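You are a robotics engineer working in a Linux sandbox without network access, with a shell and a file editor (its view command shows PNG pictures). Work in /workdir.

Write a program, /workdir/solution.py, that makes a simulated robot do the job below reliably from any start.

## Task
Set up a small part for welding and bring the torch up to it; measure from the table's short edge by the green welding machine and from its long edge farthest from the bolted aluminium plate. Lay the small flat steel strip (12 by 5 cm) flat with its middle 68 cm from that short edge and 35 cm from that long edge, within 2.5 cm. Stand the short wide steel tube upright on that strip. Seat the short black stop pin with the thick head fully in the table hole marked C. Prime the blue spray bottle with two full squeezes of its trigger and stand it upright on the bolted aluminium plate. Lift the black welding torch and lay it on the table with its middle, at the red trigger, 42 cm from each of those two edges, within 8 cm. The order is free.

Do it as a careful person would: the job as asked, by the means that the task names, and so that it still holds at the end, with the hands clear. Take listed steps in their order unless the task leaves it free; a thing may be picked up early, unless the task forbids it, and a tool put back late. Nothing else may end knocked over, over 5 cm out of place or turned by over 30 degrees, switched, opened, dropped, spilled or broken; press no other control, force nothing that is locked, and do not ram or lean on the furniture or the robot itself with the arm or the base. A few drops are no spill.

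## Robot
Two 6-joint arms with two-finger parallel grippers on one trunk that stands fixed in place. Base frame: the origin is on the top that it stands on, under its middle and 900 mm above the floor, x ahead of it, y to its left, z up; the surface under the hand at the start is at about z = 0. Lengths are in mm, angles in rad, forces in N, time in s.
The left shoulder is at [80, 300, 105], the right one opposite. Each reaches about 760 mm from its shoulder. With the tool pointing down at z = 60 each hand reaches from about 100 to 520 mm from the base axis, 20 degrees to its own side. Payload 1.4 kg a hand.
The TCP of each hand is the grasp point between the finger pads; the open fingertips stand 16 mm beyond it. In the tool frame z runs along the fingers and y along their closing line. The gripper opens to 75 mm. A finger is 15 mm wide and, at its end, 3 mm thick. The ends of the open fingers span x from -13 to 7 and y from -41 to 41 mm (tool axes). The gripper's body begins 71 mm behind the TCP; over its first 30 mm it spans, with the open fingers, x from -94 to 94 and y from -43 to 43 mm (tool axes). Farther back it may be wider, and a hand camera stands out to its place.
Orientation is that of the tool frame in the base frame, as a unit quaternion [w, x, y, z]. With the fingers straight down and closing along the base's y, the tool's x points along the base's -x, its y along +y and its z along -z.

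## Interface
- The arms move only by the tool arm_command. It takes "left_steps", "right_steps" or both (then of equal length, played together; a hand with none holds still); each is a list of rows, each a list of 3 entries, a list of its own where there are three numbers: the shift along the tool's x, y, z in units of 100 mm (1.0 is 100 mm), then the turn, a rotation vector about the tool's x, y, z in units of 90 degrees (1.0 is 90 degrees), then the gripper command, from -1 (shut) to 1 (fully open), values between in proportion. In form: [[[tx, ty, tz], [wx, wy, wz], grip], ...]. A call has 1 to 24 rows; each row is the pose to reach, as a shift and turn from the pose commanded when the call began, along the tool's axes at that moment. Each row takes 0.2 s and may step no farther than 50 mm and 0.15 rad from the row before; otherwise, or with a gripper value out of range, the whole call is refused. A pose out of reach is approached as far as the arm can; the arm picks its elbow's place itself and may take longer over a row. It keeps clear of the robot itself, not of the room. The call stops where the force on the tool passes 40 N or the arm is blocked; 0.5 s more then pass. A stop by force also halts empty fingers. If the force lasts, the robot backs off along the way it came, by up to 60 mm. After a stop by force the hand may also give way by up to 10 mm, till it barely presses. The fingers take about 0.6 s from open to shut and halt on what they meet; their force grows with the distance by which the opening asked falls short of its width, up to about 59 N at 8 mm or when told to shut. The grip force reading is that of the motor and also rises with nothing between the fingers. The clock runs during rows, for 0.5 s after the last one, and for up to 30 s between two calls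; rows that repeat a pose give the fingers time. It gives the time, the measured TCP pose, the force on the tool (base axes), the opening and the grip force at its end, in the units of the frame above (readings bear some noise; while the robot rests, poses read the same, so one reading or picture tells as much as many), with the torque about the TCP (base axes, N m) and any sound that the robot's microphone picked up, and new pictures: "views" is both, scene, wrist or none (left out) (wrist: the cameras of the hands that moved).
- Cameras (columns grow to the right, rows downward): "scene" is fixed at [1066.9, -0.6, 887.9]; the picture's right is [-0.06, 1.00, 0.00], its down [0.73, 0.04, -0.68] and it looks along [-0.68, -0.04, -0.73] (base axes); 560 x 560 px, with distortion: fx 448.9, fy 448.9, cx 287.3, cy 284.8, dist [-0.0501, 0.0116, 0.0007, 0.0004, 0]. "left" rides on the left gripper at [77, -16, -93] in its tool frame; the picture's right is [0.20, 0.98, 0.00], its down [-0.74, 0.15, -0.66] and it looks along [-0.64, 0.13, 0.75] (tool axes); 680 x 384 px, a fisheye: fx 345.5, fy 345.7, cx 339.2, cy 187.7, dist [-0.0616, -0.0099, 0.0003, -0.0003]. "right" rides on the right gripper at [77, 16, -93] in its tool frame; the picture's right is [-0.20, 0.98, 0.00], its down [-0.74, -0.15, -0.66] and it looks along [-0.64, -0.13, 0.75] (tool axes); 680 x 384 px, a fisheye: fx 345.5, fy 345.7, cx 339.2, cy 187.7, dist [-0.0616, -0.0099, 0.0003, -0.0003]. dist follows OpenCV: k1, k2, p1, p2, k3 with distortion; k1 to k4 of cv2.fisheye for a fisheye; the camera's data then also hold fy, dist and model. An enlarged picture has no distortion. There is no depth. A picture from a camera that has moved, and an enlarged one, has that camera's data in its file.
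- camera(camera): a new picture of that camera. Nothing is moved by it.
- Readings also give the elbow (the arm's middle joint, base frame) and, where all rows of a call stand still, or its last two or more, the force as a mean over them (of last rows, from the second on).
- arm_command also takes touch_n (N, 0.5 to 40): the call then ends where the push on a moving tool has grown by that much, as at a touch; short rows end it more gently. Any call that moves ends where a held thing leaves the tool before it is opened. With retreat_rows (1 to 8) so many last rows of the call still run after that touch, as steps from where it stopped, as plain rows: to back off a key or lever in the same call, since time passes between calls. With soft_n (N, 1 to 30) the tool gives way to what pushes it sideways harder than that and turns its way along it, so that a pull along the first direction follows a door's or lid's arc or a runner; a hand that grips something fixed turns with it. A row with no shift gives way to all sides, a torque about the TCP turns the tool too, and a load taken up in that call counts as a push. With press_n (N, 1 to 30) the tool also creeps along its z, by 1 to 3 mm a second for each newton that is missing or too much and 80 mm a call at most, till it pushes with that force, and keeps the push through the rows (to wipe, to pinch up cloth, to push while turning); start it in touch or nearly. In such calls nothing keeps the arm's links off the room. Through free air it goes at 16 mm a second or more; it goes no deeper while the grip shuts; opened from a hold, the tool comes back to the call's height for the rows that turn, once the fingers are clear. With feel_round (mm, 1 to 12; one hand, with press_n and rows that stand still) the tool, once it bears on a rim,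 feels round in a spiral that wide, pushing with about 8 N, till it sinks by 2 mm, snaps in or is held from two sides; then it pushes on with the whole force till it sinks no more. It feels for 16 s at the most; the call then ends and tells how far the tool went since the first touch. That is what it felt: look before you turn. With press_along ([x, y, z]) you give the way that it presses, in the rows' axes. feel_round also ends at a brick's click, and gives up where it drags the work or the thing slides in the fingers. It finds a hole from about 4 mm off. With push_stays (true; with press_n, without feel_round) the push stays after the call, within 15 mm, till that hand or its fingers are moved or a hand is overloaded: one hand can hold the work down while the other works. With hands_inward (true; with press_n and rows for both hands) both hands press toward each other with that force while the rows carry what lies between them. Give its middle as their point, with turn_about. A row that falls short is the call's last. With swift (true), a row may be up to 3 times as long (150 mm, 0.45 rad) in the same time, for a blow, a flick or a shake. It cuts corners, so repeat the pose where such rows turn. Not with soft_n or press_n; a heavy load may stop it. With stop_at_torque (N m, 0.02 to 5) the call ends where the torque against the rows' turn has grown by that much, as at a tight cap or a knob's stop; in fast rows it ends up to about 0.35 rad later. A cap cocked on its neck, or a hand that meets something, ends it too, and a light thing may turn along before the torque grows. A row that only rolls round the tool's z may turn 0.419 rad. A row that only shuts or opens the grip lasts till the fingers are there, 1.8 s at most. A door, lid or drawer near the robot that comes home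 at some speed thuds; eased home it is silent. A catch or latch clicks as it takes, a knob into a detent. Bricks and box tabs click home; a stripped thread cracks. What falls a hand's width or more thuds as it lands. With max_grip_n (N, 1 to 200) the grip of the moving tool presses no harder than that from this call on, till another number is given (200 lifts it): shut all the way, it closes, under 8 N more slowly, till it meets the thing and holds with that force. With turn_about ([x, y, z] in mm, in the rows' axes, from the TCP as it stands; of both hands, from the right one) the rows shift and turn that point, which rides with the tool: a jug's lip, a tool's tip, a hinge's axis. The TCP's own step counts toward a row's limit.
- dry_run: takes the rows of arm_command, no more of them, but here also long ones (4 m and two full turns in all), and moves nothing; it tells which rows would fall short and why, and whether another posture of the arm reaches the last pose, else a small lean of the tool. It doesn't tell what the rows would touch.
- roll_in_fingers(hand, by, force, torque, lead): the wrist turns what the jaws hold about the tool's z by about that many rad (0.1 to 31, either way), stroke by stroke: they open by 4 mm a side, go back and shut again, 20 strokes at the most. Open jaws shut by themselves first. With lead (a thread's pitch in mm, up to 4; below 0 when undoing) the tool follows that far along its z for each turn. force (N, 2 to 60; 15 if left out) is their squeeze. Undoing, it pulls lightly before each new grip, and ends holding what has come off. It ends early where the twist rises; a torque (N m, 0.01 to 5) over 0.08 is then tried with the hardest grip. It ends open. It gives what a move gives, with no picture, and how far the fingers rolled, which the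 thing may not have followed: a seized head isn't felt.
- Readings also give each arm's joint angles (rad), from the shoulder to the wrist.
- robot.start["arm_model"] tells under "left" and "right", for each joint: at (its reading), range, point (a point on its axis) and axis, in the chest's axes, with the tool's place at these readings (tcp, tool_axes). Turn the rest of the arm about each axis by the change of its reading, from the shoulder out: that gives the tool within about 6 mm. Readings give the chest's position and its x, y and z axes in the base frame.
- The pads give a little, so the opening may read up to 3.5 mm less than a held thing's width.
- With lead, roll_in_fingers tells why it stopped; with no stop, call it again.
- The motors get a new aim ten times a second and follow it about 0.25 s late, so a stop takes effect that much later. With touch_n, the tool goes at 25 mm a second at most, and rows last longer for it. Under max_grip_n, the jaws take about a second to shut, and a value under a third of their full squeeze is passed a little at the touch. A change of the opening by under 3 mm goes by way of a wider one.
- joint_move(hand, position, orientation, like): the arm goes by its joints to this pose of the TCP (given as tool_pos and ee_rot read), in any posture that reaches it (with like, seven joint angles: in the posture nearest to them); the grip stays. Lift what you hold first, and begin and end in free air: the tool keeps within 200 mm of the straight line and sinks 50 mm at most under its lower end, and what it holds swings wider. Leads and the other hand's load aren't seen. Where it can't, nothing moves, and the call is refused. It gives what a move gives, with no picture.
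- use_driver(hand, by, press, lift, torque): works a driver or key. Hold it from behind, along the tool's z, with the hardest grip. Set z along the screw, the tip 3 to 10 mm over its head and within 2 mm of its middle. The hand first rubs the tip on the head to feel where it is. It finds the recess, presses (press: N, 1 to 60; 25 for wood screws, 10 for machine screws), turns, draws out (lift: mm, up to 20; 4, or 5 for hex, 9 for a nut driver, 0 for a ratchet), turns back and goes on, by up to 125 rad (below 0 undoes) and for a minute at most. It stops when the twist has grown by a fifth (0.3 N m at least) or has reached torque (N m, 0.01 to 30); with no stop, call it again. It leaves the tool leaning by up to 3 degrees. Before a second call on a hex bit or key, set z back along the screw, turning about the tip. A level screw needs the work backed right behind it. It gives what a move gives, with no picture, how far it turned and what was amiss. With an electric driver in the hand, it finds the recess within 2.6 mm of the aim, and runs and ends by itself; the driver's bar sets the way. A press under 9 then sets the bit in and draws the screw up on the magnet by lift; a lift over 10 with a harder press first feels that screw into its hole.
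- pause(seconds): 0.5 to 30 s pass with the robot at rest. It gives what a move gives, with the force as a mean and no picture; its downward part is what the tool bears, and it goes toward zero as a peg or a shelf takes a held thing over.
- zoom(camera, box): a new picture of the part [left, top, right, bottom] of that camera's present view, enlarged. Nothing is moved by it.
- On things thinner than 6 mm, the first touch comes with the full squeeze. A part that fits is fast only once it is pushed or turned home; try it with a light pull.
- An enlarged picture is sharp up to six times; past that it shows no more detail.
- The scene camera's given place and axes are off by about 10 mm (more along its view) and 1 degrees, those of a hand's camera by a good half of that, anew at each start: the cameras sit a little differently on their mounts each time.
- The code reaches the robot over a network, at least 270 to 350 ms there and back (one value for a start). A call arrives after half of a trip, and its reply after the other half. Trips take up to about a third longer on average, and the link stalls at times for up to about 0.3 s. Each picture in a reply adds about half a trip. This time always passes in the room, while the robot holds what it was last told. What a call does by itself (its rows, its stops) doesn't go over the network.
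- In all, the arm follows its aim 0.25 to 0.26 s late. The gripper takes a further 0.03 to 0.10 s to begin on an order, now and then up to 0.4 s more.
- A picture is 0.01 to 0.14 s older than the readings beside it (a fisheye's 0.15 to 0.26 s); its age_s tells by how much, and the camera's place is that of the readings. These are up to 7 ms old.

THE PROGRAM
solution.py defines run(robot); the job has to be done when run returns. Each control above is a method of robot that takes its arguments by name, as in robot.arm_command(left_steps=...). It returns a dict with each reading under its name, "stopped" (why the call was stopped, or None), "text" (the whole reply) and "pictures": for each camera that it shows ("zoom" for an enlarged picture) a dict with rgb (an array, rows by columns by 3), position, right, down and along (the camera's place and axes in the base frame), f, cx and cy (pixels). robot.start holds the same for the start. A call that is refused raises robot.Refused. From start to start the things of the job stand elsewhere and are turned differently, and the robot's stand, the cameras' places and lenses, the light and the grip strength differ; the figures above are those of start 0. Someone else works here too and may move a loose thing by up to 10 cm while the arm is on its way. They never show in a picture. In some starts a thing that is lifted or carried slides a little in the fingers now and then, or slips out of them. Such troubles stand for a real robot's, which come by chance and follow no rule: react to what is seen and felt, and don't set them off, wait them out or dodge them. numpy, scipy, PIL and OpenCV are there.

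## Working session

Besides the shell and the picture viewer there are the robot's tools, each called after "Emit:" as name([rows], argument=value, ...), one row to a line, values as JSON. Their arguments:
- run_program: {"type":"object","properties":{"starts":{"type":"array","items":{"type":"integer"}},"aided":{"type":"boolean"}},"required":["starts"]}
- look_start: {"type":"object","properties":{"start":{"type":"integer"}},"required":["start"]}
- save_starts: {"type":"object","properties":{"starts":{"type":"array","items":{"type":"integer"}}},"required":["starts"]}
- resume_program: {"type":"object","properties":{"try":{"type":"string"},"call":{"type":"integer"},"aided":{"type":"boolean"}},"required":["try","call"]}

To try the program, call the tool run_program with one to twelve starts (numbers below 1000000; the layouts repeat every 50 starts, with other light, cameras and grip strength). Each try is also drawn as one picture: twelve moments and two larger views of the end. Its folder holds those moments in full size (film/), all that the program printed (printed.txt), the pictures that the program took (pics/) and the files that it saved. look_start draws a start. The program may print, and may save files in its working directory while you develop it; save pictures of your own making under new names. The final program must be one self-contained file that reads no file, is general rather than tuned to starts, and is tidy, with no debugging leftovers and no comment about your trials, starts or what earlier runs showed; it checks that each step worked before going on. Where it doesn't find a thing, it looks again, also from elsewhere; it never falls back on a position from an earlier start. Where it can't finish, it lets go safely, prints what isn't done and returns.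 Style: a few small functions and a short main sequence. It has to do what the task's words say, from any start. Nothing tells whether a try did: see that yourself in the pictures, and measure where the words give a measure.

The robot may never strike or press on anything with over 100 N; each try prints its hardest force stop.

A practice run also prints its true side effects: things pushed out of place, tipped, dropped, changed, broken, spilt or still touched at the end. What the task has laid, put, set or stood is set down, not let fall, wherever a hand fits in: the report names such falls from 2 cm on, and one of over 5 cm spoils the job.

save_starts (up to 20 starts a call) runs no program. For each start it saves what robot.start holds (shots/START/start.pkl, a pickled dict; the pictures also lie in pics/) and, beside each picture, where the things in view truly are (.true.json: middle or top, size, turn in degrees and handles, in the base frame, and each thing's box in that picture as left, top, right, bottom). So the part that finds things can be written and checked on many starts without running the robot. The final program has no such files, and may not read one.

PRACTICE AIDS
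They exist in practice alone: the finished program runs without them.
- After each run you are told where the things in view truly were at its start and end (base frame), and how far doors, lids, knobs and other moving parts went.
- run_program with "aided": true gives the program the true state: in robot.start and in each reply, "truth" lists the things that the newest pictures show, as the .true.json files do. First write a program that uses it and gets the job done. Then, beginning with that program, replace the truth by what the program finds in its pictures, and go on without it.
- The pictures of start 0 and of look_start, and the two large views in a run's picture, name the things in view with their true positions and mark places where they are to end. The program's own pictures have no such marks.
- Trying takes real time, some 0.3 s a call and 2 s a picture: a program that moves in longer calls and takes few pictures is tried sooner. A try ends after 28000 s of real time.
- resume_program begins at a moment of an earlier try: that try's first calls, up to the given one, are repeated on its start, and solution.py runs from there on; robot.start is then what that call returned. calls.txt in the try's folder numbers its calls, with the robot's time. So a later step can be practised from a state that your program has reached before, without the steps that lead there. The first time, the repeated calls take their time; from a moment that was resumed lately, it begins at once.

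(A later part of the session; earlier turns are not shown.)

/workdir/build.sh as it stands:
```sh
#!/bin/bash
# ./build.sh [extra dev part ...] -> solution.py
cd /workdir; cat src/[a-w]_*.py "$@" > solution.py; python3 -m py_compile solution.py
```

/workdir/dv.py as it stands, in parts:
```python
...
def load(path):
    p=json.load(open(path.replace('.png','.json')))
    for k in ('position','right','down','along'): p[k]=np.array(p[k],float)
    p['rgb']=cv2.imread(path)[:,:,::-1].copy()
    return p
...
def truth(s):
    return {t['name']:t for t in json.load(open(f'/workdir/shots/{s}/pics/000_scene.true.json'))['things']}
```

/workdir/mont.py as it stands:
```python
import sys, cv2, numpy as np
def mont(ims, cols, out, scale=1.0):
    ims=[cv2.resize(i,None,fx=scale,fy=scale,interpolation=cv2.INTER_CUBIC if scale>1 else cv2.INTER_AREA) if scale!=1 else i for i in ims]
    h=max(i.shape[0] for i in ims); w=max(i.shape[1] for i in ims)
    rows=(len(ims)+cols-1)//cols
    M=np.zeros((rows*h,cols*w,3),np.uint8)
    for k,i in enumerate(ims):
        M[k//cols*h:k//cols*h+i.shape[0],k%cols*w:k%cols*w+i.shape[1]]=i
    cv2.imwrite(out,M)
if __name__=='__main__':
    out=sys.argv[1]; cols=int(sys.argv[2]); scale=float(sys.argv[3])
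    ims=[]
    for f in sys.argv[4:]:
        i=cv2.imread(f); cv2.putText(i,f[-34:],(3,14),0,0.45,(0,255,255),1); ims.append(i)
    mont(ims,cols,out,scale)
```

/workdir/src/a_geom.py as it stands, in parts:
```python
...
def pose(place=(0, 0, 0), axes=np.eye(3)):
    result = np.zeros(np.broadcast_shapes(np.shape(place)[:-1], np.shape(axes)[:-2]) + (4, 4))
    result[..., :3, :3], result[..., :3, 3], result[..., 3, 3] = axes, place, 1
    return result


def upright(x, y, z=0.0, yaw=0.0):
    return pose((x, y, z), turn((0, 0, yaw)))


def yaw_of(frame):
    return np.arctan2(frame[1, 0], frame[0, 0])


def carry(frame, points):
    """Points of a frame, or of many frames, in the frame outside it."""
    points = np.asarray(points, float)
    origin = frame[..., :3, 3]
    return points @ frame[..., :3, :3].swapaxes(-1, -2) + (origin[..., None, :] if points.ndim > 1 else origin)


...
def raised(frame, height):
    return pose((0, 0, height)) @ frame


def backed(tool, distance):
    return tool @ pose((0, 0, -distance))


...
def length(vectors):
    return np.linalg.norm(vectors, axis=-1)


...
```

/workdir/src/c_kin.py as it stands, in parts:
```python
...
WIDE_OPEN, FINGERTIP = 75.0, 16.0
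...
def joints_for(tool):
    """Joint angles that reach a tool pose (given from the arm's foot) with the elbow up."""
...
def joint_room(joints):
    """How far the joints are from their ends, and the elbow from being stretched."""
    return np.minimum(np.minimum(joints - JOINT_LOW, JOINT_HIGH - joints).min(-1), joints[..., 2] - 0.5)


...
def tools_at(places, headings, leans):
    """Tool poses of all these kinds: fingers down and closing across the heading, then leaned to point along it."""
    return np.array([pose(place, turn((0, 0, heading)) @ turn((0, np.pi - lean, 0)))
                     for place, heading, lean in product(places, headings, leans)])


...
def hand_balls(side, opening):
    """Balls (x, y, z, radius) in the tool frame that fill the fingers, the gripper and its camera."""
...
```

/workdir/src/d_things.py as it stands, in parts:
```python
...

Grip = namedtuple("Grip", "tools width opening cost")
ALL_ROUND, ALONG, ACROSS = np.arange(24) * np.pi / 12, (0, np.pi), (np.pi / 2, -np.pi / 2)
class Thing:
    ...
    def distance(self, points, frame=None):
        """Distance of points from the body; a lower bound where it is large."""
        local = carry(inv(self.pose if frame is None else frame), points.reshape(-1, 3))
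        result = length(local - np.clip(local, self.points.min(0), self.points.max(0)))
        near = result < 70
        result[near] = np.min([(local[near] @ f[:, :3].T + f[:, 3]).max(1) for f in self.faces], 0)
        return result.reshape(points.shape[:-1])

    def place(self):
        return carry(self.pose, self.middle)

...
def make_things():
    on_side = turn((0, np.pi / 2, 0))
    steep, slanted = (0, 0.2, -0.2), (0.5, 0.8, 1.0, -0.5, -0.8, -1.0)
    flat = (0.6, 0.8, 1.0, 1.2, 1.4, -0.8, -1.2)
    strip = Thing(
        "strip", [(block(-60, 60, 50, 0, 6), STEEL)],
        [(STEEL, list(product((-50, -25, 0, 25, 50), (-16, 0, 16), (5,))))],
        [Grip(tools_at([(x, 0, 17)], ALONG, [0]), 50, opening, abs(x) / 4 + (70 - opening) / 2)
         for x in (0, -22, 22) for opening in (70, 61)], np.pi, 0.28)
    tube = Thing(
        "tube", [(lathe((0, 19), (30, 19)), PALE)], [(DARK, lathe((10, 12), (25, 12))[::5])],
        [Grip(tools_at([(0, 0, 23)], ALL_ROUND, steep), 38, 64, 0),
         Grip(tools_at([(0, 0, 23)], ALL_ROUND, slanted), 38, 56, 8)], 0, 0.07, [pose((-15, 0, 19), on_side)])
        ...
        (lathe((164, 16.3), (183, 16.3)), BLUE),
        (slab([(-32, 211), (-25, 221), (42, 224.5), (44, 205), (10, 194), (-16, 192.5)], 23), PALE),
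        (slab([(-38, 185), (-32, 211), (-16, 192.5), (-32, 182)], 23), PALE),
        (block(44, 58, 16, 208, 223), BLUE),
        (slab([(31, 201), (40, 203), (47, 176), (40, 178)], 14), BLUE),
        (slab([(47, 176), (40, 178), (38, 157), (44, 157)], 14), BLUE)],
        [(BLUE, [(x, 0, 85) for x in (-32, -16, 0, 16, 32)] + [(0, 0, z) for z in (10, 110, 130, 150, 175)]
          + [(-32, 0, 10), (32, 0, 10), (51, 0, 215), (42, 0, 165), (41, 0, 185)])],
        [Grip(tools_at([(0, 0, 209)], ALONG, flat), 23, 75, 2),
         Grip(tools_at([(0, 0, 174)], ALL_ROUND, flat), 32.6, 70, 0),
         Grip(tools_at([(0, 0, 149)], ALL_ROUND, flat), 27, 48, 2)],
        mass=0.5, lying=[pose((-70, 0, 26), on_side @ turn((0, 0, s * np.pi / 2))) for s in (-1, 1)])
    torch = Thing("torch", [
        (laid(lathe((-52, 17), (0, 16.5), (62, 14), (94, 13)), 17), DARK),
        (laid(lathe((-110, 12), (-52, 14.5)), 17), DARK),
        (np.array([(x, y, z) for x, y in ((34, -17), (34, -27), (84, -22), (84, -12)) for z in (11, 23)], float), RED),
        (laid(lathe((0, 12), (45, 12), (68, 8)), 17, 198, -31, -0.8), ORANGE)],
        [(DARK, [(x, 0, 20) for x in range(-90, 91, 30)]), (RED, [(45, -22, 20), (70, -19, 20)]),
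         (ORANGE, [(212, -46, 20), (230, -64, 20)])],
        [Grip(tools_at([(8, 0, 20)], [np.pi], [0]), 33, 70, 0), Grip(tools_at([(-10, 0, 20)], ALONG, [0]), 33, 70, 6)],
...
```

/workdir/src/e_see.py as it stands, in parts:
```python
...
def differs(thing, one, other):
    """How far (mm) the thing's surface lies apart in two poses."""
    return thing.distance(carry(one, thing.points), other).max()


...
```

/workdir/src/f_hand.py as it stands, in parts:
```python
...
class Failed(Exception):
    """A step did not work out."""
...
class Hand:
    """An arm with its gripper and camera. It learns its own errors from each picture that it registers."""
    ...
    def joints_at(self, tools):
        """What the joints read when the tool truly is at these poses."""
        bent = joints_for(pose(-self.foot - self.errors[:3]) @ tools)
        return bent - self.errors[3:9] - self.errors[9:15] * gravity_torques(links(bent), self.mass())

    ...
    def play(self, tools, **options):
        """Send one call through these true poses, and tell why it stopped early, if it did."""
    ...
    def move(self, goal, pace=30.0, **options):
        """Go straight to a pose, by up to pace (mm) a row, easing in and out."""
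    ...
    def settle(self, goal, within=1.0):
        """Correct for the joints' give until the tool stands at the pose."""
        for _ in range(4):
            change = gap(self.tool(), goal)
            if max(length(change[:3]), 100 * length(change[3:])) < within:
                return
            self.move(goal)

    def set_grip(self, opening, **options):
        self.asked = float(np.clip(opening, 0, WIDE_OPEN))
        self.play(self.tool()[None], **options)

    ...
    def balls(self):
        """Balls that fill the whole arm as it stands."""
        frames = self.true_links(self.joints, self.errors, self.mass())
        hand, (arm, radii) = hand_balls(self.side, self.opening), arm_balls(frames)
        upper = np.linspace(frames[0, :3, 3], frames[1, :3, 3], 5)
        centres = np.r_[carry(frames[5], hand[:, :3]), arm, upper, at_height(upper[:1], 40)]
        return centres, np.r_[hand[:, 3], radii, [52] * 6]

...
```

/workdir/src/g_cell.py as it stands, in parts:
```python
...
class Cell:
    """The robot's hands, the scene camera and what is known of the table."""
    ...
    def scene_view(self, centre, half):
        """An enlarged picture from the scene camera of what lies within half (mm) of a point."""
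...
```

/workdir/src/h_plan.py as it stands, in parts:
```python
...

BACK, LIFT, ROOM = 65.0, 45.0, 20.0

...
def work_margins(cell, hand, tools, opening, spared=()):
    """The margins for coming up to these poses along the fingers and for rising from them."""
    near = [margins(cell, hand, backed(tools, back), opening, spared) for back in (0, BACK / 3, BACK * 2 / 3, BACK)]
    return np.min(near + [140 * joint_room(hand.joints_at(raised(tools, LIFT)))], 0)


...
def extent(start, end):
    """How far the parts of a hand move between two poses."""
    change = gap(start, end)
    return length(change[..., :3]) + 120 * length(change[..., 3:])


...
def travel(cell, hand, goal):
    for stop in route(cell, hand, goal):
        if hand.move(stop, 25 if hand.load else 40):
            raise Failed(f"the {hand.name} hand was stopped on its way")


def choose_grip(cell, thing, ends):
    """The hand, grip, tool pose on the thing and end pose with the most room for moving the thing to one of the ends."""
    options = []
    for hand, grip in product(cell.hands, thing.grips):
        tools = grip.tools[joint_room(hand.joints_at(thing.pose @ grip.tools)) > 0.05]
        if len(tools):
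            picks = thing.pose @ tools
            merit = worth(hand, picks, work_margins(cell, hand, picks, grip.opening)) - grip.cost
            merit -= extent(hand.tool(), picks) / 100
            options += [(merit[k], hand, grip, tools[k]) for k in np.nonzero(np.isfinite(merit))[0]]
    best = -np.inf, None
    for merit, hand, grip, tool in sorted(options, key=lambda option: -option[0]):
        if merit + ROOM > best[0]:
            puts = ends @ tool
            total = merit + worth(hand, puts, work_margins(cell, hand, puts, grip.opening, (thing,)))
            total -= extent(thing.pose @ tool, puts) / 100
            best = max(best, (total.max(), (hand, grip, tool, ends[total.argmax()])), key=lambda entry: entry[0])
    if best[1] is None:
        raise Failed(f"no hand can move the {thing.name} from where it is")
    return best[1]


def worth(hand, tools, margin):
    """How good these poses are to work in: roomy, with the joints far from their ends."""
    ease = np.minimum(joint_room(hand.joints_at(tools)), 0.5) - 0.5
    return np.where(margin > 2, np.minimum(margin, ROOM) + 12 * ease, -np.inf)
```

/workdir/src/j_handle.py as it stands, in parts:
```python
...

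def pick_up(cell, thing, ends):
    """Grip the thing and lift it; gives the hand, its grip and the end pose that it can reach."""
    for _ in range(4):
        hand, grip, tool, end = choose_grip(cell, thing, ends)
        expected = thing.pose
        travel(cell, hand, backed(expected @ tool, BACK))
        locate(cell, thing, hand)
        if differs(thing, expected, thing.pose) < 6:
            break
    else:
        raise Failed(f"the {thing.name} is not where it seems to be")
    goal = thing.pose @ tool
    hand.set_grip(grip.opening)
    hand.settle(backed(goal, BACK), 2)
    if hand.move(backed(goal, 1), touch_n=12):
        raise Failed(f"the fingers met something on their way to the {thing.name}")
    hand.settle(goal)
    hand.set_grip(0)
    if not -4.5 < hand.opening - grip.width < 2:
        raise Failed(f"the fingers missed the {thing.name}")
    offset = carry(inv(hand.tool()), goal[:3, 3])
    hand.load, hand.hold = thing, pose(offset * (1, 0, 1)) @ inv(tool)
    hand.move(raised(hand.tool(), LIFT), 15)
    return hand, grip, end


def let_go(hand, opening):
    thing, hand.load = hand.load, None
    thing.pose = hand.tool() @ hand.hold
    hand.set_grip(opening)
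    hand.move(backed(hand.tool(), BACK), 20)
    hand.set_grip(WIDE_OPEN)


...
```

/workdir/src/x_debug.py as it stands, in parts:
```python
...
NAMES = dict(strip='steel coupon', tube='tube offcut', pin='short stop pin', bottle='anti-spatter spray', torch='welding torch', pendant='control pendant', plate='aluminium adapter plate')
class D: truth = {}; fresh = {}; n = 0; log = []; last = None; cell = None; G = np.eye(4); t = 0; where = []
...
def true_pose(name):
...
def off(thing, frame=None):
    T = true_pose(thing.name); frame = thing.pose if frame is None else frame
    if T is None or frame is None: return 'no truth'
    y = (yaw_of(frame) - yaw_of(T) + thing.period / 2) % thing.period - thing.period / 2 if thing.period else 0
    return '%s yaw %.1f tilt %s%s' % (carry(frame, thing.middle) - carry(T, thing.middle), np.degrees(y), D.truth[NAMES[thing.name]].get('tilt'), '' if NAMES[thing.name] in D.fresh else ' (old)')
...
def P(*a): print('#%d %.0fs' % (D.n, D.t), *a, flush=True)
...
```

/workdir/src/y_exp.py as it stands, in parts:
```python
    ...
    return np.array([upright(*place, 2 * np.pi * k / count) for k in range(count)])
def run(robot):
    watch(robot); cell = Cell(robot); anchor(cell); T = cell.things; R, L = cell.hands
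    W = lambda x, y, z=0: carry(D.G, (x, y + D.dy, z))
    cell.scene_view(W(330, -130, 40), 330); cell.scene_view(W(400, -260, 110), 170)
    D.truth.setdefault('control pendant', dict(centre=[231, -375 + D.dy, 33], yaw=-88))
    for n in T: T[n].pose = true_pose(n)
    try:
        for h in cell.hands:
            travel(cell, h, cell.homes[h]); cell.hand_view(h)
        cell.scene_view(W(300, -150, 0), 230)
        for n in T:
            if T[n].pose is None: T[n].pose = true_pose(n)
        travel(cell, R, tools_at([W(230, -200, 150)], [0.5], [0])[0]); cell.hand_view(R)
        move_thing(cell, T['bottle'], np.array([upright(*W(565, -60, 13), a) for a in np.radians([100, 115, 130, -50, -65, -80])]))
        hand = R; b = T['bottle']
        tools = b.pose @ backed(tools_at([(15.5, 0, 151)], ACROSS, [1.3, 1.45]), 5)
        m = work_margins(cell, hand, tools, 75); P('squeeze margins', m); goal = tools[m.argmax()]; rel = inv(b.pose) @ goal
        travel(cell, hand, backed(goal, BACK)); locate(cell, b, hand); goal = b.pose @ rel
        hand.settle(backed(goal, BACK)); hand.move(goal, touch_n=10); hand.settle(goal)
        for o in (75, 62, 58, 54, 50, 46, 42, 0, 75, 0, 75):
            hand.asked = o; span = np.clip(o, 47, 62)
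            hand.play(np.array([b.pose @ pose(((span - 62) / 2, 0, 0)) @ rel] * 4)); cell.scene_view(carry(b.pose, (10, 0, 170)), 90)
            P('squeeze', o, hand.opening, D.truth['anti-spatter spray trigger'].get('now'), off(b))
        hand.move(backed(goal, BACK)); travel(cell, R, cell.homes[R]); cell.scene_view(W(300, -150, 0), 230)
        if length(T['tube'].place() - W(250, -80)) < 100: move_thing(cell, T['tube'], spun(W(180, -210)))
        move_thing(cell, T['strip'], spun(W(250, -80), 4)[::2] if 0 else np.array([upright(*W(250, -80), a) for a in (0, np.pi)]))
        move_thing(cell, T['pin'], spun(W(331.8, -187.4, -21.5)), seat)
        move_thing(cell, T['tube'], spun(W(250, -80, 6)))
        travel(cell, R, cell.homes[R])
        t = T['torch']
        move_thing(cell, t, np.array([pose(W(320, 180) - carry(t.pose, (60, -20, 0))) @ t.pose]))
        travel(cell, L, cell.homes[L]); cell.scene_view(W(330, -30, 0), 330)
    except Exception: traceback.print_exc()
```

View /workdir/runs/010_start0/film.png

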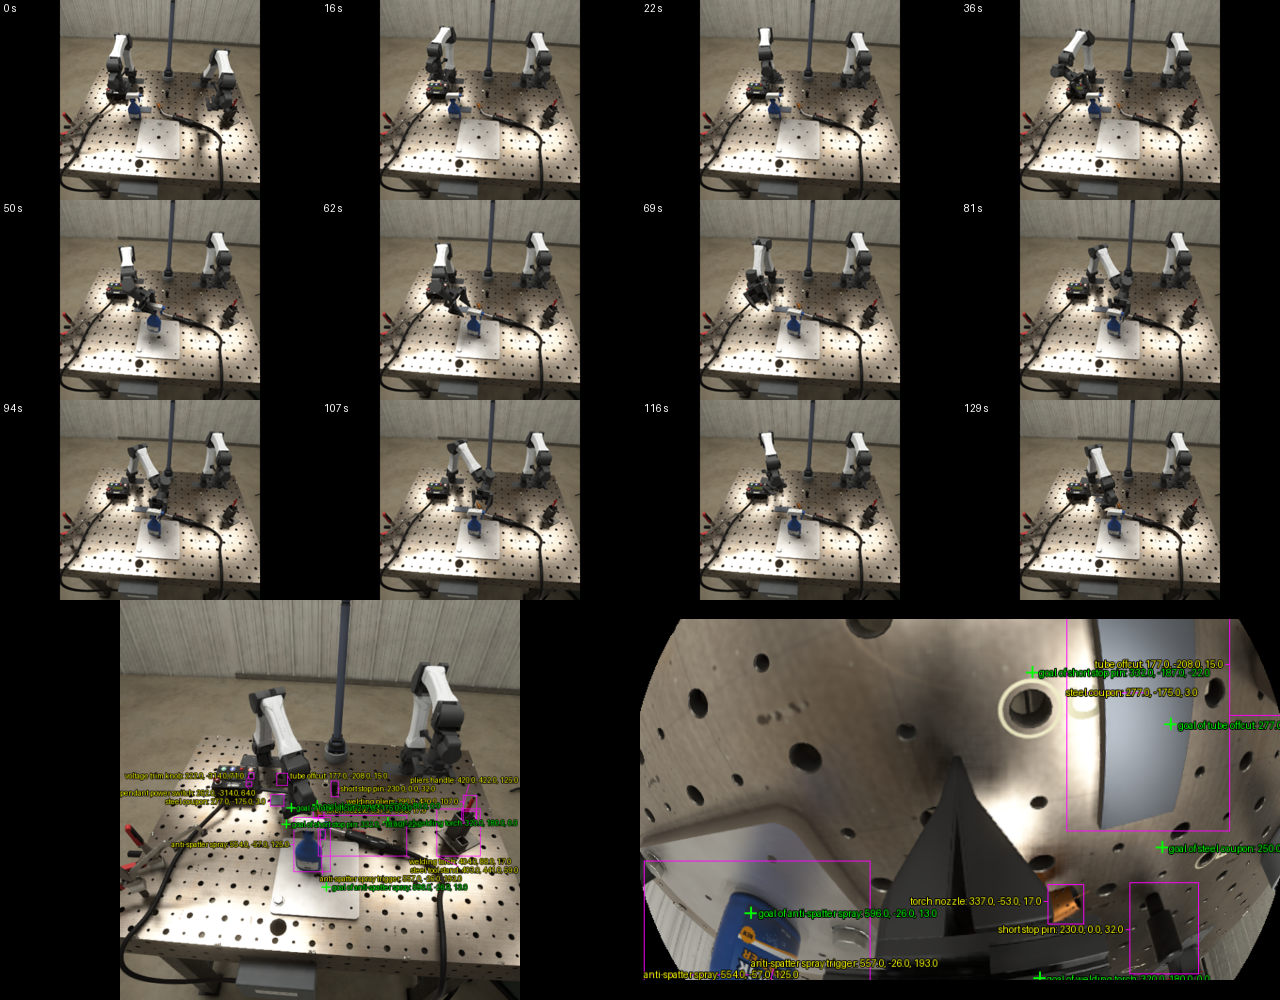

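```bash
cd /workdir && ls runs/010_start0/pics/*.png | xargs -n1 basename | tr '\n' ' '; tail -9 runs/010_start0/calls.txt; cd runs/010_start0/pics; python3 /workdir/mont.py /workdir/viz/a.png 3 0.7 $(ls *_right.png | tail -6) 
```

```text
000_left.png 000_right.png 000_scene.png 001_zoom.png 003_zoom.png 005_right.png 008_left.png 009_zoom.png 013_right.png 017_right.png 025_right.png 026_zoom.png 029_right.png 030_zoom.png 040_right.png 045_right.png 053_zoom.png 055_zoom.png 058_zoom.png 060_zoom.png 062_zoom.png 065_zoom.png 067_zoom.png 069_zoom.png 072_zoom.png 074_zoom.png 076_zoom.png 080_zoom.png 084_right.png 64 111.5 s zoom
65 115.6 s arm_command
66 118.2 s arm_command
67 118.5 s camera
68 121.9 s arm_command
69 122.9 s arm_command
70 126.3 s arm_command
71 127.3 s arm_command
72 128.8 s arm_command
```

```bash
cd /workdir && python3 - <<'E'
p='/workdir/src/j_handle.py'; s=open(p).read()
a=s.index('def pick_up'); b=s.index('def let_go')
s=s[:a]+'''def reach_for(cell, thing, hand, tool, opening):
    """Bring the open fingers round the thing, looking at it on the way; backs out and gives False if it has moved."""
    travel(cell, hand, backed(thing.pose @ tool, BACK))
    for back in (NEAR, 0, 0):
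        expected = thing.pose
        locate(cell, thing, hand)
        if differs(thing, expected, thing.pose) > (10 if back else 5):
            break
        if hand.asked != opening:
            hand.set_grip(opening)
        goal = backed(thing.pose @ tool, back)
        if extent(hand.tool(), goal) > 10 and hand.move(backed(goal, 1), touch_n=12):
            break
        hand.settle(goal, 1.3)
    else:
        return True
    withdraw(hand, backed(expected @ tool, BACK))
    return False


def withdraw(hand, goal):
    hand.move(goal, 20)
    hand.set_grip(WIDE_OPEN)


def pick_up(cell, thing, ends):
    """Grip the thing and lift it; gives the hand, its grip and the end pose that it can reach."""
    for _ in range(4):
        hand, grip, tool, end = choose_grip(cell, thing, ends)
        if reach_for(cell, thing, hand, tool, grip.opening):
            break
    else:
        raise Failed(f"the {thing.name} is not where it seems to be")
    hand.set_grip(0)
    if not -4.5 < hand.opening - grip.width < 2:
        raise Failed(f"the fingers missed the {thing.name}")
    offset = carry(inv(hand.tool()), (thing.pose @ tool)[:3, 3])
    hand.load, hand.hold = thing, pose(offset * (1, 0, 1)) @ inv(tool)
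    hand.move(raised(hand.tool(), LIFT), 15)
    return hand, grip, end


'''+s[b:]
s=s.replace('''    hand.move(backed(hand.tool(), BACK), 20)
    hand.set_grip(WIDE_OPEN)
''','''    withdraw(hand, backed(hand.tool(), BACK))
''')
open(p,'w').write(s)
p='/workdir/src/h_plan.py'; s=open(p).read()
s=s.replace("BACK, LIFT, ROOM = 65.0, 45.0, 20.0","BACK, NEAR, LIFT, ROOM = 72.0, 38.0, 45.0, 20.0")
s=s.replace('''        tools = grip.tools[joint_room(hand.joints_at(thing.pose @ grip.tools)) > 0.05]
''','''        balls = hand_balls(hand.side, grip.width + 8)
        shuts_freely = (thing.distance(carry(grip.tools, balls[:, :3]), np.eye(4)) - balls[:, 3]).min(1) > 3
        tools = grip.tools[shuts_freely & (joint_room(hand.joints_at(thing.pose @ grip.tools)) > 0.05)]
''')
open(p,'w').write(s)
p='/workdir/src/y_exp.py'; s=open(p).read()
s=s.replace("def run(robot):","""real_locate = locate
def locate(cell, thing, hand):
    s = real_locate(cell, thing, hand); T = true_pose(thing.name)
    if NAMES[thing.name] not in D.fresh: cell.scene_view(thing.place(), 150); T = true_pose(thing.name)
    if length(carry(T, thing.middle) - thing.place()) > 9: P('TRUTH USED', off(thing)); thing.pose = T
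def run(robot):""")
a=s.index("        travel(cell, hand, backed(goal, BACK)); locate"); b=s.index("        hand.move(backed(goal, BACK)); travel")
s=s[:a]+'''        reach_for(cell, b, hand, rel, 75)
        for k in range(2):
            for o in (64, 0, 64, 75):
                hand.asked = o; span = np.clip(o, 52, 63)
                hand.play(np.array([b.pose @ pose(((span - 63) / 2, 0, 0)) @ rel] * 3))
                if o in (0, 75): cell.scene_view(carry(b.pose, (10, 0, 170)), 90); P('squeeze', o, hand.opening, D.truth['anti-spatter spray trigger'].get('now'), off(b))
'''+s[b:]
s=s.replace("        if length(T['tube'].place() - W(250, -80)) < 100","        for n in T: T[n].pose = true_pose(n)\n        if length(T['tube'].place() - W(250, -80)) < 85")
s=s.replace("    except Exception: traceback.print_exc()","    except Exception: traceback.print_exc()\n    print('\\n' * 3000)")
open(p,'w').write(s)
E
cat > t_grips.py <<'E'
exec(''.join(open(f'src/{n}.py').read() for n in ('a_geom','b_grid','c_kin','d_things')))
np.set_printoptions(precision=1,suppress=True,linewidth=200)
for t in make_things().values():
    print(t.name,len(t.skin))
    for g in t.grips:
        b=hand_balls(-1,g.width+8); d=(t.distance(carry(g.tools,b[:,:3]),np.eye(4))-b[:,3]).min(1)
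        print('  ',g.width,len(d),(d>3).sum(), ''.join('#' if x else '.' for x in (d>3).reshape(-1,7).T.ravel()) if len(d)==168 else d.max())
E
python3 t_grips.py; ./build.sh src/x_debug.py src/y_exp.py
```

```text
strip 32
   50 2 2 4.0
   50 2 2 4.0
   50 2 2 4.0
   50 2 2 4.0
   50 2 2 4.0
   50 2 2 4.0
tube 24
   38 72 72 4.119255453827392
   38 144 144 4.1454942389756795
pin 16
   24.6 24 24 4.077129297181475
   24.6 216 216 4.137748763480161
bottle 172
   23 14 7 4.0
   32.6 168 5 ................................................#.......................#.......................#...................................#.......................#...........
   27 168 4 ................................................................................................................................................#..........###..........
torch 100
   33 1 1 4.214700000000001
   33 2 2 4.1571
pendant 276
plate 81
```

Emit:
run_program(starts=[0,1,5], aided=true)

```text
start 0: the program ran to its end; ended at 28 s after 10 calls; force stops 0; side effects: none; picture: runs/011_start0/film.png
truly, at the start (base frame, mm): welding torch middle [404.0, 88.0, 17.0], turned 118.0 degrees; welding table top [300.0, -10.0, 0.0], turned -90.0 degrees; short stop pin middle [230.0, 0.0, 32.0], turned -90.0 degrees; fixture hole marked C top [332.0, -187.0, -22.0], turned -90.0 degrees; steel coupon middle [366.0, -166.0, 3.0], turned 0.0 degrees; tube offcut middle [177.0, -208.0, 15.0], turned -88.0 degrees; anti-spatter spray middle [430.0, -201.0, 112.0], turned -90.0 degrees; anti-spatter spray trigger middle [430.0, -171.0, 180.0], turned to -0.0 degrees (shut 0.0, open 20.0); aluminium adapter plate top [596.0, -26.0, 13.0], turned -90.0 degrees; pendant power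 switch middle [262.0, -314.0, 64.0], turned to 12.0 degrees (shut -12.0, open 12.0); voltage trim knob middle [222.0, -314.0, 71.0], turned to -0.0 degrees (shut -90.0, open 90.0); pliers handle middle [420.0, 422.0, 125.0], turned to 0.1 degrees (shut 0.0, open 24.0); welding pliers middle [390.0, 430.0, 107.0], turned -13.0 degrees; arc enable button middle [182.0, -324.0, 61.0], slid to -0.0 (shut 0.0, open 2.0); emergency stop button middle [262.0, -429.0, 79.0], slid to 0.0 (shut 0.0, open 5.0); control pendant middle [231.0, -375.0, 33.0], turned -88.0 degrees
truly, at the end (base frame, mm): welding torch middle [404.0, 88.0, 17.0], turned 118.0 degrees; welding table top [300.0, -10.0, 0.0], turned -90.0 degrees; short stop pin middle [230.0, 0.0, 32.0], turned -90.0 degrees; fixture hole marked C top [332.0, -187.0, -22.0], turned -90.0 degrees; steel coupon middle [366.0, -166.0, 3.0], turned 0.0 degrees; tube offcut middle [177.0, -208.0, 15.0], turned -88.0 degrees; anti-spatter spray middle [430.0, -201.0, 112.0], turned -90.0 degrees; anti-spatter spray trigger middle [430.0, -171.0, 180.0], turned to -0.0 degrees (shut 0.0, open 20.0); aluminium adapter plate top [596.0, -26.0, 13.0], turned -90.0 degrees; voltage trim knob middle [222.0, -314.0, 71.0], turned to -0.0 degrees (shut -90.0, open 90.0); pendant power switch middle [262.0, -314.0, 64.0], turned to 12.0 degrees (shut -12.0, open 12.0); arc enable button middle [182.0, -324.0, 61.0], slid to -0.0 (shut 0.0, open 2.0); welding pliers middle [390.0, 430.0, 107.0], turned -13.0 degrees; clear button middle [183.0, -359.0, 63.0], slid to -0.0 (shut 0.0, open 2.0); pliers handle middle [420.0, 422.0, 125.0], turned to 0.1 degrees (shut 0.0, open 24.0); control pendant middle [231.0, -375.0, 33.0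], turned -88.0 degrees
truly, parts that move: anti-spatter spray trigger turns from 0 (shut) to 20 (open) degrees: -0 at the start, -0 to -0 on the way, -0 at the end; pendant power switch turns from -12 (shut) to 12 (open) degrees: 12 at the start, 12 to 12 on the way, 12 at the end; voltage trim knob turns from -90 (shut) to 90 (open) degrees: -0 at the start, -0 to -0 on the way, -0 at the end; pliers handle turns from 0 (shut) to 24 (open) degrees: 0.1 at the start, 0.1 to 0.1 on the way, 0.1 at the end; arc enable button slides from 0 (shut) to 2 (open) mm: -0 at the start, -0 to -0 on the way, -0 at the end; emergency stop button slides from 0 (shut) to 5 (open) mm: 0 at the start, 0 to 0 on the way, 0 at the end; clear button slides from 0 (shut) to 2 (open) mm: -0 at the start, -0 to -0 on the way, -0 at the end; gas test button slides from 0 (shut) to 2 (open) mm: -0 at the start, -0 to -0 on the way, -0 at the end

start 1: the program ran to its end; ended at 45 s after 14 calls; force stops 0; side effects: none; picture: runs/011_start1/film.png
truly, at the start (base frame, mm): welding torch middle [404.0, 38.0, 17.0], turned 118.0 degrees; welding table top [300.0, -60.0, 0.0], turned -90.0 degrees; short stop pin middle [230.0, -50.0, 32.0], turned -90.0 degrees; fixture hole marked C top [332.0, -237.0, -22.0], turned -90.0 degrees; steel coupon middle [343.0, -212.0, 3.0], turned 0.0 degrees; tube offcut middle [151.0, -193.0, 15.0], turned 2.0 degrees; anti-spatter spray middle [394.0, -356.0, 112.0], turned 156.0 degrees; anti-spatter spray trigger middle [422.0, -369.0, 180.0], turned to -0.0 degrees (shut 0.0, open 20.0); aluminium adapter plate top [596.0, -76.0, 13.0], turned -90.0 degrees; pliers handle middle [420.0, 372.0, 125.0], turned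 to 0.1 degrees (shut 0.0, open 24.0); welding pliers middle [390.0, 380.0, 107.0], turned -13.0 degrees; torch nozzle middle [337.0, -103.0, 17.0], turned 118.0 degrees; steel tool stand middle [403.0, 391.0, 59.0], turned -58.0 degrees; pendant power switch middle [262.0, -364.0, 64.0], turned to 12.0 degrees (shut -12.0, open 12.0); torch trigger middle [414.0, 41.0, 17.0], turned to -0.0 degrees (shut 0.0, open 9.0); voltage trim knob middle [222.0, -364.0, 71.0], turned to -0.0 degrees (shut -90.0, open 90.0)
truly, at the end (base frame, mm): welding torch middle [404.0, 38.0, 17.0], turned 118.0 degrees; welding table top [300.0, -60.0, 0.0], turned -90.0 degrees; short stop pin middle [230.0, -50.0, 32.0], turned -90.0 degrees; fixture hole marked C top [332.0, -237.0, -22.0], turned -90.0 degrees; steel coupon middle [343.0, -212.0, 3.0], turned 0.0 degrees; tube offcut middle [151.0, -193.0, 15.0], turned 2.0 degrees; anti-spatter spray middle [394.0, -356.0, 112.0], turned 156.0 degrees; anti-spatter spray trigger middle [422.0, -369.0, 180.0], turned to -0.0 degrees (shut 0.0, open 20.0); aluminium adapter plate top [596.0, -76.0, 13.0], turned -90.0 degrees; voltage trim knob middle [222.0, -364.0, 71.0], turned to -0.0 degrees (shut -90.0, open 90.0); pendant power switch middle [262.0, -364.0, 64.0], turned to 12.0 degrees (shut -12.0, open 12.0); welding pliers middle [390.0, 380.0, 107.0], turned -13.0 degrees; arc enable button middle [182.0, -374.0, 61.0], slid to -0.0 (shut 0.0, open 2.0); pliers handle middle [420.0, 372.0, 125.0], turned to 0.1 degrees (shut 0.0, open 24.0); clear button middle [183.0, -409.0, 63.0], slid to -0.0 (shut 0.0, open 2.0); control pendant middle [231.0, -425.0, 33.0], turned -88.0 degrees
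truly, parts that move: anti-spatter spray trigger turns from 0 (shut) to 20 (open) degrees: -0 at the start, -0 to -0 on the way, -0 at the end; pliers handle turns from 0 (shut) to 24 (open) degrees: 0.1 at the start, 0.1 to 0.1 on the way, 0.1 at the end; pendant power switch turns from -12 (shut) to 12 (open) degrees: 12 at the start, 12 to 12 on the way, 12 at the end; torch trigger turns from 0 (shut) to 9 (open) degrees: -0 at the start, -0 to -0 on the way, -0 at the end; voltage trim knob turns from -90 (shut) to 90 (open) degrees: -0 at the start, -0 to -0 on the way, -0 at the end; arc enable button slides from 0 (shut) to 2 (open) mm: -0 at the start, -0 to -0 on the way, -0 at the end; gas test button slides from 0 (shut) to 2 (open) mm: -0 at the start, -0 to -0 on the way, -0 at the end; clear button slides from 0 (shut) to 2 (open) mm: -0 at the start, -0 to -0 on the way, -0 at the end

start 5: the program ran to its end; ended at 33 s after 11 calls; force stops 0; side effects: none; picture: runs/011_start5/film.png
truly, at the start (base frame, mm): welding torch middle [404.0, 88.0, 17.0], turned 118.0 degrees; welding table top [300.0, -10.0, 0.0], turned -90.0 degrees; short stop pin middle [230.0, 0.0, 32.0], turned -90.0 degrees; fixture hole marked C top [332.0, -187.0, -22.0], turned -90.0 degrees; steel coupon middle [249.0, -177.0, 3.0], turned 0.0 degrees; tube offcut middle [181.0, -74.0, 15.0], turned 1.0 degrees; anti-spatter spray middle [377.0, -191.0, 112.0], turned 62.0 degrees; anti-spatter spray trigger middle [363.0, -218.0, 180.0], turned to -0.0 degrees (shut 0.0, open 20.0); aluminium adapter plate top [596.0, -26.0, 13.0], turned -90.0 degrees; pliers handle middle [420.0, 422.0, 125.0], turned to 0.1 degrees (shut 0.0, open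 24.0); welding pliers middle [390.0, 430.0, 107.0], turned -13.0 degrees; pendant power switch middle [262.0, -314.0, 64.0], turned to 12.0 degrees (shut -12.0, open 12.0); low bench clamp pad middle [509.0, -399.0, 88.0], turned to -0.0 degrees (shut -25.0, open 35.0); steel tool stand middle [403.0, 441.0, 59.0], turned -58.0 degrees; voltage trim knob middle [222.0, -314.0, 71.0], turned to -0.0 degrees (shut -90.0, open 90.0); emergency stop button middle [262.0, -429.0, 79.0], slid to 0.0 (shut 0.0, open 5.0)
truly, at the end (base frame, mm): welding torch middle [404.0, 88.0, 17.0], turned 118.0 degrees; welding table top [300.0, -10.0, 0.0], turned -90.0 degrees; short stop pin middle [230.0, 0.0, 32.0], turned -90.0 degrees; fixture hole marked C top [332.0, -187.0, -22.0], turned -90.0 degrees; steel coupon middle [249.0, -177.0, 3.0], turned 0.0 degrees; tube offcut middle [181.0, -74.0, 15.0], turned 1.0 degrees; anti-spatter spray middle [377.0, -191.0, 112.0], turned 62.0 degrees; anti-spatter spray trigger middle [363.0, -218.0, 180.0], turned to -0.0 degrees (shut 0.0, open 20.0); aluminium adapter plate top [596.0, -26.0, 13.0], turned -90.0 degrees; voltage trim knob middle [222.0, -314.0, 71.0], turned to -0.0 degrees (shut -90.0, open 90.0); pendant power switch middle [262.0, -314.0, 64.0], turned to 12.0 degrees (shut -12.0, open 12.0); arc enable button middle [182.0, -324.0, 61.0], slid to -0.0 (shut 0.0, open 2.0); clear button middle [183.0, -359.0, 63.0], slid to -0.0 (shut 0.0, open 2.0); welding pliers middle [390.0, 430.0, 107.0], turned -13.0 degrees; control pendant middle [231.0, -375.0, 33.0], turned -88.0 degrees; pliers handle middle [420.0, 422.0, 125.0], turned to 0.1 degrees (shut 0.0, open 24.0)
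truly, parts that move: anti-spatter spray trigger turns from 0 (shut) to 20 (open) degrees: -0 at the start, -0 to -0 on the way, -0 at the end; pliers handle turns from 0 (shut) to 24 (open) degrees: 0.1 at the start, 0.1 to 0.1 on the way, 0.1 at the end; pendant power switch turns from -12 (shut) to 12 (open) degrees: 12 at the start, 12 to 12 on the way, 12 at the end; low bench clamp pad turns from -25 (shut) to 35 (open) degrees: -0 at the start, -0 to -0 on the way, -0 at the end; voltage trim knob turns from -90 (shut) to 90 (open) degrees: -0 at the start, -0 to -0 on the way, -0 at the end; emergency stop button slides from 0 (shut) to 5 (open) mm: 0 at the start, 0 to 0 on the way, 0 at the end; arc enable button slides from 0 (shut) to 2 (open) mm: -0 at the start, -0 to -0 on the way, -0 at the end; clear button slides from 0 (shut) to 2 (open) mm: -0 at the start, -0 to -0 on the way, -0 at the end
```

```bash
cd /workdir && cat > t_reach.py <<'E'
exec(''.join(open(f'src/{n}.py').read() for n in ('a_geom','b_grid','c_kin','d_things')))
H=np.radians(np.arange(0,181,10))
def ok(T): return np.min([joint_room(joints_for(x)) for x in (T,backed(T,72),raised(T,45))],0)
for z in (209,156):
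  for r in (230,300,370,450,560):
    print('z',z,'r',r,end='  ')
    best=np.array([[ok(tools_at([(r,0,z)],[h],[l]))[0] for l in np.arange(-1.5,1.51,.1)] for h in H])
    L=np.arange(-1.5,1.51,.1)
    if z==156: best[:,np.abs(L)<.95]=-1
    print(' '.join('%4.1f'%L[b.argmax()]+('*' if b.max()>.15 else '+') if b.max()>.04 else '  .  ' for b in best))
print(' '*13,' '.join('%4d '%h for h in np.degrees(H).round()))
b=make_things()['bottle']
for z in (150,153,156,159,162):
  for back in (0,4):
    print(z,back,end=' ')
    for l in (1.0,1.2,1.4,-1.2):
        T=backed(tools_at([(0,0,z)],[np.pi/2],[l]),back); out=[]
        for o in (40.6,48,52):
            B=hand_balls(-1,o); out.append((b.distance(carry(T,B[:,:3]),np.eye(4))-B[:,3]).min().round(1))
        print(np.array(out),end=' ')
    print()
E
python3 t_reach.py
```

```text
z 209 r 230   1.0*  1.1*  0.9*  0.8+   .     .     .     .     .     .     .     .     .     .     .     .     .     .     .  
z 209 r 300   1.0*  1.1*  1.1*  1.1*  1.2*   .     .     .     .     .     .     .     .     .     .     .     .     .     .  
z 209 r 370   1.1*  1.1*  1.1*  1.1*  1.1*  1.2*   .     .     .     .     .     .     .   -0.8+   .     .     .     .     .  
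z 209 r 450   1.1*  1.1*  1.1*  1.1*  1.1*  1.1*  1.3+   .     .     .     .     .   -1.2+   .     .     .     .     .     .  
z 209 r 560   1.3*  1.3*  1.3*  1.3*  1.3*  1.3*  1.4*   .     .     .     .     .     .     .     .     .     .     .     .  
z 156 r 230   1.0*  1.0*  1.0*  1.0*   .     .     .     .     .     .     .     .     .     .     .     .     .     .     .  
z 156 r 300   1.0*  1.0*  1.0*  1.0*  1.1*  1.0*   .     .     .     .     .     .     .   -1.0*   .     .     .     .     .  
z 156 r 370   1.0*  1.0*  1.0*  1.0*  1.0*  1.1*  1.0+   .     .     .     .     .   -1.0*   .     .     .     .     .     .  
z 156 r 450   1.0*  1.0*  1.0*  1.0*  1.0*  1.0*  1.2*   .     .     .     .     .   -1.0*   .     .     .     .     .     .  
z 156 r 560   1.2*  1.2*  1.2*  1.2*  1.2*  1.2*  1.3*   .     .     .     .     .   -1.0+   .     .     .     .     .     .  
                 0    10    20    30    40    50    60    70    80    90   100   110   120   130   140   150   160   170   180 
150 0 [-16.7 -16.7 -16.7] [-9.3 -9.3 -9.3] [-1.6 -1.6 -1.6] [4.9 6.3 4.3] 
150 4 [-13.3 -13.3 -13.3] [-5.6 -5.6 -5.6] [2.3 2.3 2.3] [5.9 6.5 4.5] 
153 0 [-16.7 -16.7 -16.7] [-9.3 -9.3 -9.3] [-1.6 -1.6 -1.6] [4.3 6.6 4.6] 
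153 4 [-13.3 -13.3 -13.3] [-5.6 -5.6 -5.6] [ 2.3  1.  -0.1] [4.2 6.4 4.8] 
156 0 [-16.2 -16.3 -16.5] [-9.3 -9.3 -9.3] [-1.6 -1.6 -2. ] [4.1 6.3 4.3] 
156 4 [-13.3 -13.3 -13.3] [-5.6 -5.6 -5.6] [ 0.6 -1.5 -2.6] [4.2 6.4 5. ] 
159 0 [-13.2 -13.4 -13.5] [-9.3 -9.3 -8.8] [-1.6 -3.4 -4.5] [4.1 6.6 4.6] 
159 4 [-11.  -11.2 -11.3] [-5.6 -5.6 -6.2] [-1.9 -4.  -5.1] [4.2 6.4 5.3] 
162 0 [-11.1 -11.1 -10.5] [-8.3 -9.3 -8.1] [-3.9 -5.9 -7. ] [4.1 4.4 3.9] 
162 4 [-11.1 -10.   -9.4] [-5.6 -7.6 -8.7] [-4.4 -5.4 -5.4] [4.2 6.4 5.6] 
```

```bash
cd /workdir && python3 - <<'E'
p='/workdir/src/d_things.py'; s=open(p).read()
s=s.replace('Grip = namedtuple("Grip", "tools width opening cost")','''# Tool poses on a thing, its width there, the opening to come with, a penalty, and a turn that shutting takes out.
Grip = namedtuple("Grip", "tools width opening cost skew", defaults=[np.eye(4)])''')
s=s.replace("    flat = (0.6, 0.8, 1.0, 1.2, 1.4, -0.8, -1.2)\n","")
a=s.index("        [Grip(tools_at([(0, 0, 209)]"); b=s.index("        mass=0.5")
s=s[:a]+'''        [Grip(tools_at([(-3, 0, 208)], ALONG, (0.75, 0.9, 1.05, 1.2, 1.35)), 23, 75, 30 * skew ** 2, upright(0, 0, 0, skew))
         for skew in np.arange(-4, 5) * 0.14]
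        + [Grip(backed(tools_at([(0, 0, 144)], np.add.outer(ACROSS, (-0.2, 0, 0.2)).ravel(), (1.38, 1.5)), 4), 27, 48, 2)],
'''+s[b:]
open(p,'w').write(s)
p='/workdir/src/h_plan.py'; s=open(p).read()
a=s.index("        balls = hand_balls(hand.side, grip.width + 8)"); b=s.index("        if len(tools):")
s=s[:a]+"        tools = grip.tools[joint_room(hand.joints_at(thing.pose @ grip.skew @ grip.tools)) > 0.05]\n"+s[b:]
s=s.replace("picks = thing.pose @ tools","picks = thing.pose @ grip.skew @ tools")
s=s.replace("BACK, NEAR, LIFT, ROOM = 72.0,","BACK, NEAR, LIFT, ROOM = 66.0,")
open(p,'w').write(s)
p='/workdir/src/j_handle.py'; s=open(p).read()
s=s.replace("reach_for(cell, thing, hand, tool, grip.opening)","reach_for(cell, thing, hand, grip.skew @ tool, grip.opening)").replace("(thing.pose @ tool)[:3, 3]","(thing.pose @ grip.skew @ tool)[:3, 3]")
open(p,'w').write(s)
E
cat > off.py <<'E'
"""offline harness: a Cell without a robot"""
import glob,pickle,json,sys,time,io,contextlib
exec(''.join(open(f).read() for f in sorted(glob.glob('/workdir/src/[a-w]_*.py'))+['/workdir/src/x_debug.py']))
class Fake:
    def __init__(s,k):
        s.start=pickle.load(open(f'/workdir/shots/{k}/start.pkl','rb'))
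        s.start['truth']=[t for c in ('left','right','scene') for t in json.load(open(f'/workdir/shots/{k}/pics/000_{c}.true.json'))['things']]
def quick_cell(k):
    """no vision: ideal arms, world = base frame shifted"""
    r=Fake(k); D.truth={t['name']:t for t in r.start['truth']}; D.dy=D.truth['welding table']['top'][1]+10; D.G=np.eye(4)
    D.truth.setdefault('control pendant', dict(centre=[231, -375 + D.dy, 33], yaw=-88))
    D.truth.setdefault('welding torch', dict(centre=[404, 88 + D.dy, 17], yaw=118))
    learn=Hand.learn; Hand.learn=lambda s,v:v
    c=Cell.__new__(Cell); c.robot=r; c.things=make_things(); c.origin=np.zeros(3); c.hands=[Hand(r,n,c.origin) for n in ('right','left')]; Hand.learn=learn
    c.homes = {hand: tools_at([hand.foot + (175, 20 * hand.side, 150)], [0], [0.1])[0] for hand in c.hands}
    for n,t in c.things.items(): t.pose=true_pose(n)
    return c
def put(h,T): h.joints=h.joints_at(T)
def quiet(f,*a):
    with contextlib.redirect_stdout(io.StringIO()): return f(*a)
E
cat > t_cover.py <<'E'
from off import *
c=quick_cell(0); b=c.things['bottle']
for n in ('strip','tube'): c.things[n].pose=None
for h in c.hands: put(h,c.homes[h])
ends=np.array([upright(565,-60,13,a) for a in np.radians([85,100,115,130,145,-35,-50,-65,-80,-95])])
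t=time.time()
for x,y in [(300,-150),(300,-250),(330,-380),(362,-150),(362,-260),(362,-400),(390,-330),(390,-400),(420,-250),(420,-400),(460,-200),(460,-400),(540,-300)]:
    line='%4d %4d '%(x,y)
    for a in range(0,360,15):
        b.pose=upright(x,y,0,np.radians(a))
        try:
            h,g,tool,end=quiet(choose_grip,c,b,ends); line+=h.name[0].upper()+('n ' if g.width>25 else '%d '%round(abs(yaw_of(g.skew))/.14))
        except Failed: line+='-- '
    print(line,'%.0f'%(time.time()-t),flush=True)
E
python3 t_cover.py
```

```text
 300 -150 L2 L3 L4 Ln Ln L0 Rn Rn L0 L0 L0 L0 Ln L2 Ln L2 L0 L0 L0 L0 L0 L0 L0 L1  26
 300 -250 Ln Ln Ln Ln L2 L0 L0 L0 L0 L1 Ln Ln Ln Ln Ln L2 L1 L0 L0 L0 L0 L1 L2 Ln  46
 330 -380 -- -- -- -- -- -- -- -- -- -- -- -- -- -- -- -- -- -- -- -- -- -- -- --  66
 362 -150 L1 L2 Ln Ln Ln Rn Rn Rn Rn Rn L0 L0 Ln Ln Ln Ln L1 L0 L0 L0 L0 L0 L0 L0  92
 362 -260 Ln Ln Ln Ln Rn Rn Rn Rn L1 L3 Ln Ln Ln Ln Ln Rn Rn L1 L0 L0 L1 L2 L3 Ln  113
 362 -400 -- -- -- -- -- -- -- -- -- -- -- -- -- -- -- -- -- -- -- -- -- -- -- --  130
 390 -330 -- -- -- Rn Rn Rn -- -- -- -- -- -- -- -- Rn Rn Rn -- -- -- -- -- -- --  152
 390 -400 -- -- Rn Rn -- -- -- -- -- -- -- -- -- Rn Rn -- -- -- -- -- -- -- -- --  173
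 420 -250 Ln Ln Ln Ln Rn Rn Rn Rn -- -- Rn Ln Ln Ln Ln Rn Rn L2 L1 L0 L0 L1 L2 L3  198
 420 -400 -- -- Rn Rn -- -- -- -- -- -- -- -- -- Rn Rn Rn -- -- -- -- -- -- -- --  214
 460 -200 L2 Ln Ln Ln Rn Rn Rn Rn Rn Rn Rn Rn Ln Ln Ln Ln Rn L2 L0 L0 L0 L0 L0 L0  232
 460 -400 -- -- Rn Rn Rn -- -- -- -- Rn -- -- -- Rn Rn Rn Rn -- -- -- Rn -- -- --  250
 540 -300 -- -- Rn Rn Rn Rn Rn Rn Rn Rn Rn -- -- -- Rn Rn Rn Rn Rn Rn Rn Rn Rn --  269
```

```bash
cd /workdir && cat > t_cover.py <<'E'
from off import *
c=quick_cell(0); b=c.things['bottle']
for n in ('strip','tube'): c.things[n].pose=None
for h in c.hands: put(h,c.homes[h])
SQ=backed(tools_at([(15.5, 0, 151)], ACROSS, [1.45,1.55]), 5)
good=[]
for a in range(0,360,10):
    b.pose=upright(575,-45,13,np.radians(a)); w=[(worth(h,b.pose@SQ,work_margins(c,h,b.pose@SQ,75))).max() for h in c.hands]
    print(a,np.array(w),end='; ')
    if max(w)>0: good.append(b.pose)
print()
ends=np.array(good)
t=time.time()
for x,y in [(300,-150),(300,-250),(330,-380),(362,-260),(362,-400),(390,-330),(420,-250),(420,-400),(460,-200),(540,-300)]:
    line='%4d %4d '%(x,y)
    for a in range(0,360,15):
        b.pose=upright(x,y,0,np.radians(a))
        try:
            h,g,tool,end=quiet(choose_grip,c,b,ends); line+=h.name[0].upper()+('n ' if g.width>25 else '%d '%round(abs(yaw_of(g.skew))/.14))
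        except Failed: line+='-- '
    print(line,'%.0f'%(time.time()-t),flush=True)
E
python3 t_cover.py
```

```text
0 [-inf  1.5]; 10 [-inf  3.7]; 20 [-inf  3.7]; 30 [-inf  3.7]; 40 [-inf  3.7]; 50 [-inf  3.7]; 60 [1.2 3.7]; 70 [3.4 3.7]; 80 [3.7 3.7]; 90 [3.7 3.7]; 100 [3.7 3.7]; 110 [3.7 2.2]; 120 [ 3.7 -0.5]; 130 [ 3.7 -inf]; 140 [ 3.7 -inf]; 150 [ 3.7 -inf]; 160 [ 3.7 -inf]; 170 [  2. -inf]; 180 [-0.1  1.7]; 190 [-inf  3.7]; 200 [-inf  3.7]; 210 [-inf  3.7]; 220 [-inf  3.7]; 230 [-inf  3.7]; 240 [1.4 3.7]; 250 [3.7 3.7]; 260 [3.7 3.7]; 270 [3.7 3.7]; 280 [3.7 3.7]; 290 [3.7 2. ]; 300 [ 3.7 -inf]; 310 [ 3.7 -inf]; 320 [ 3.7 -inf]; 330 [ 3.7 -inf]; 340 [ 3.7 -inf]; 350 [ 1.7 -inf]; 
 300 -150 R0 R0 R0 R0 R0 R1 R2 Rn L0 L0 R2 R1 R0 R0 R0 R0 L0 L0 L0 L0 L0 L0 L0 R1  20
 300 -250 R0 R0 R0 R1 R2 R4 L0 L0 L0 R3 R1 R0 R0 R0 R0 R0 L1 L0 L0 L0 L0 L1 R2 R0  35
 330 -380 R0 R0 R1 R3 R4 -- R4 R2 R0 R0 R0 R0 R0 R0 R1 R2 R4 -- R4 R2 R1 R0 R0 R0  46
 362 -260 R0 R0 R0 R0 R1 R3 Rn Rn R2 R1 R0 R0 R0 R0 R0 R0 R1 L1 L0 L0 L1 R1 R0 R0  64
 362 -400 R0 R0 R1 R2 R4 -- R3 R1 R0 R0 R0 R0 R0 R0 R0 R2 R4 -- R3 R1 R0 R0 R0 R0  78
 390 -330 R0 R0 R0 R1 R2 R4 R4 R2 R1 R0 R0 R0 R0 R0 R0 R0 R2 R4 R4 R3 R1 R0 R0 R0  92
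 420 -250 R0 R0 R0 R0 R0 R2 Rn Rn R2 R0 R0 R0 R0 R0 R0 R0 R0 R2 L1 L0 L0 R0 R0 R0  107
 420 -400 R0 R0 R0 R1 R3 R4 R3 R1 R0 R0 R0 R0 R0 R0 R0 R1 R3 R4 R3 R1 R0 R0 R0 R0  120
 460 -200 R0 R0 R0 R0 R0 R1 R3 Rn R2 R1 R0 R0 R0 R0 R0 R0 R0 R1 L0 L0 L0 R1 R0 R0  134
 540 -300 R0 R0 R0 R0 R1 R2 Rn Rn R1 R0 R0 R0 R0 R0 R0 R0 R1 Rn Rn R2 R1 R0 R0 R0  147
```

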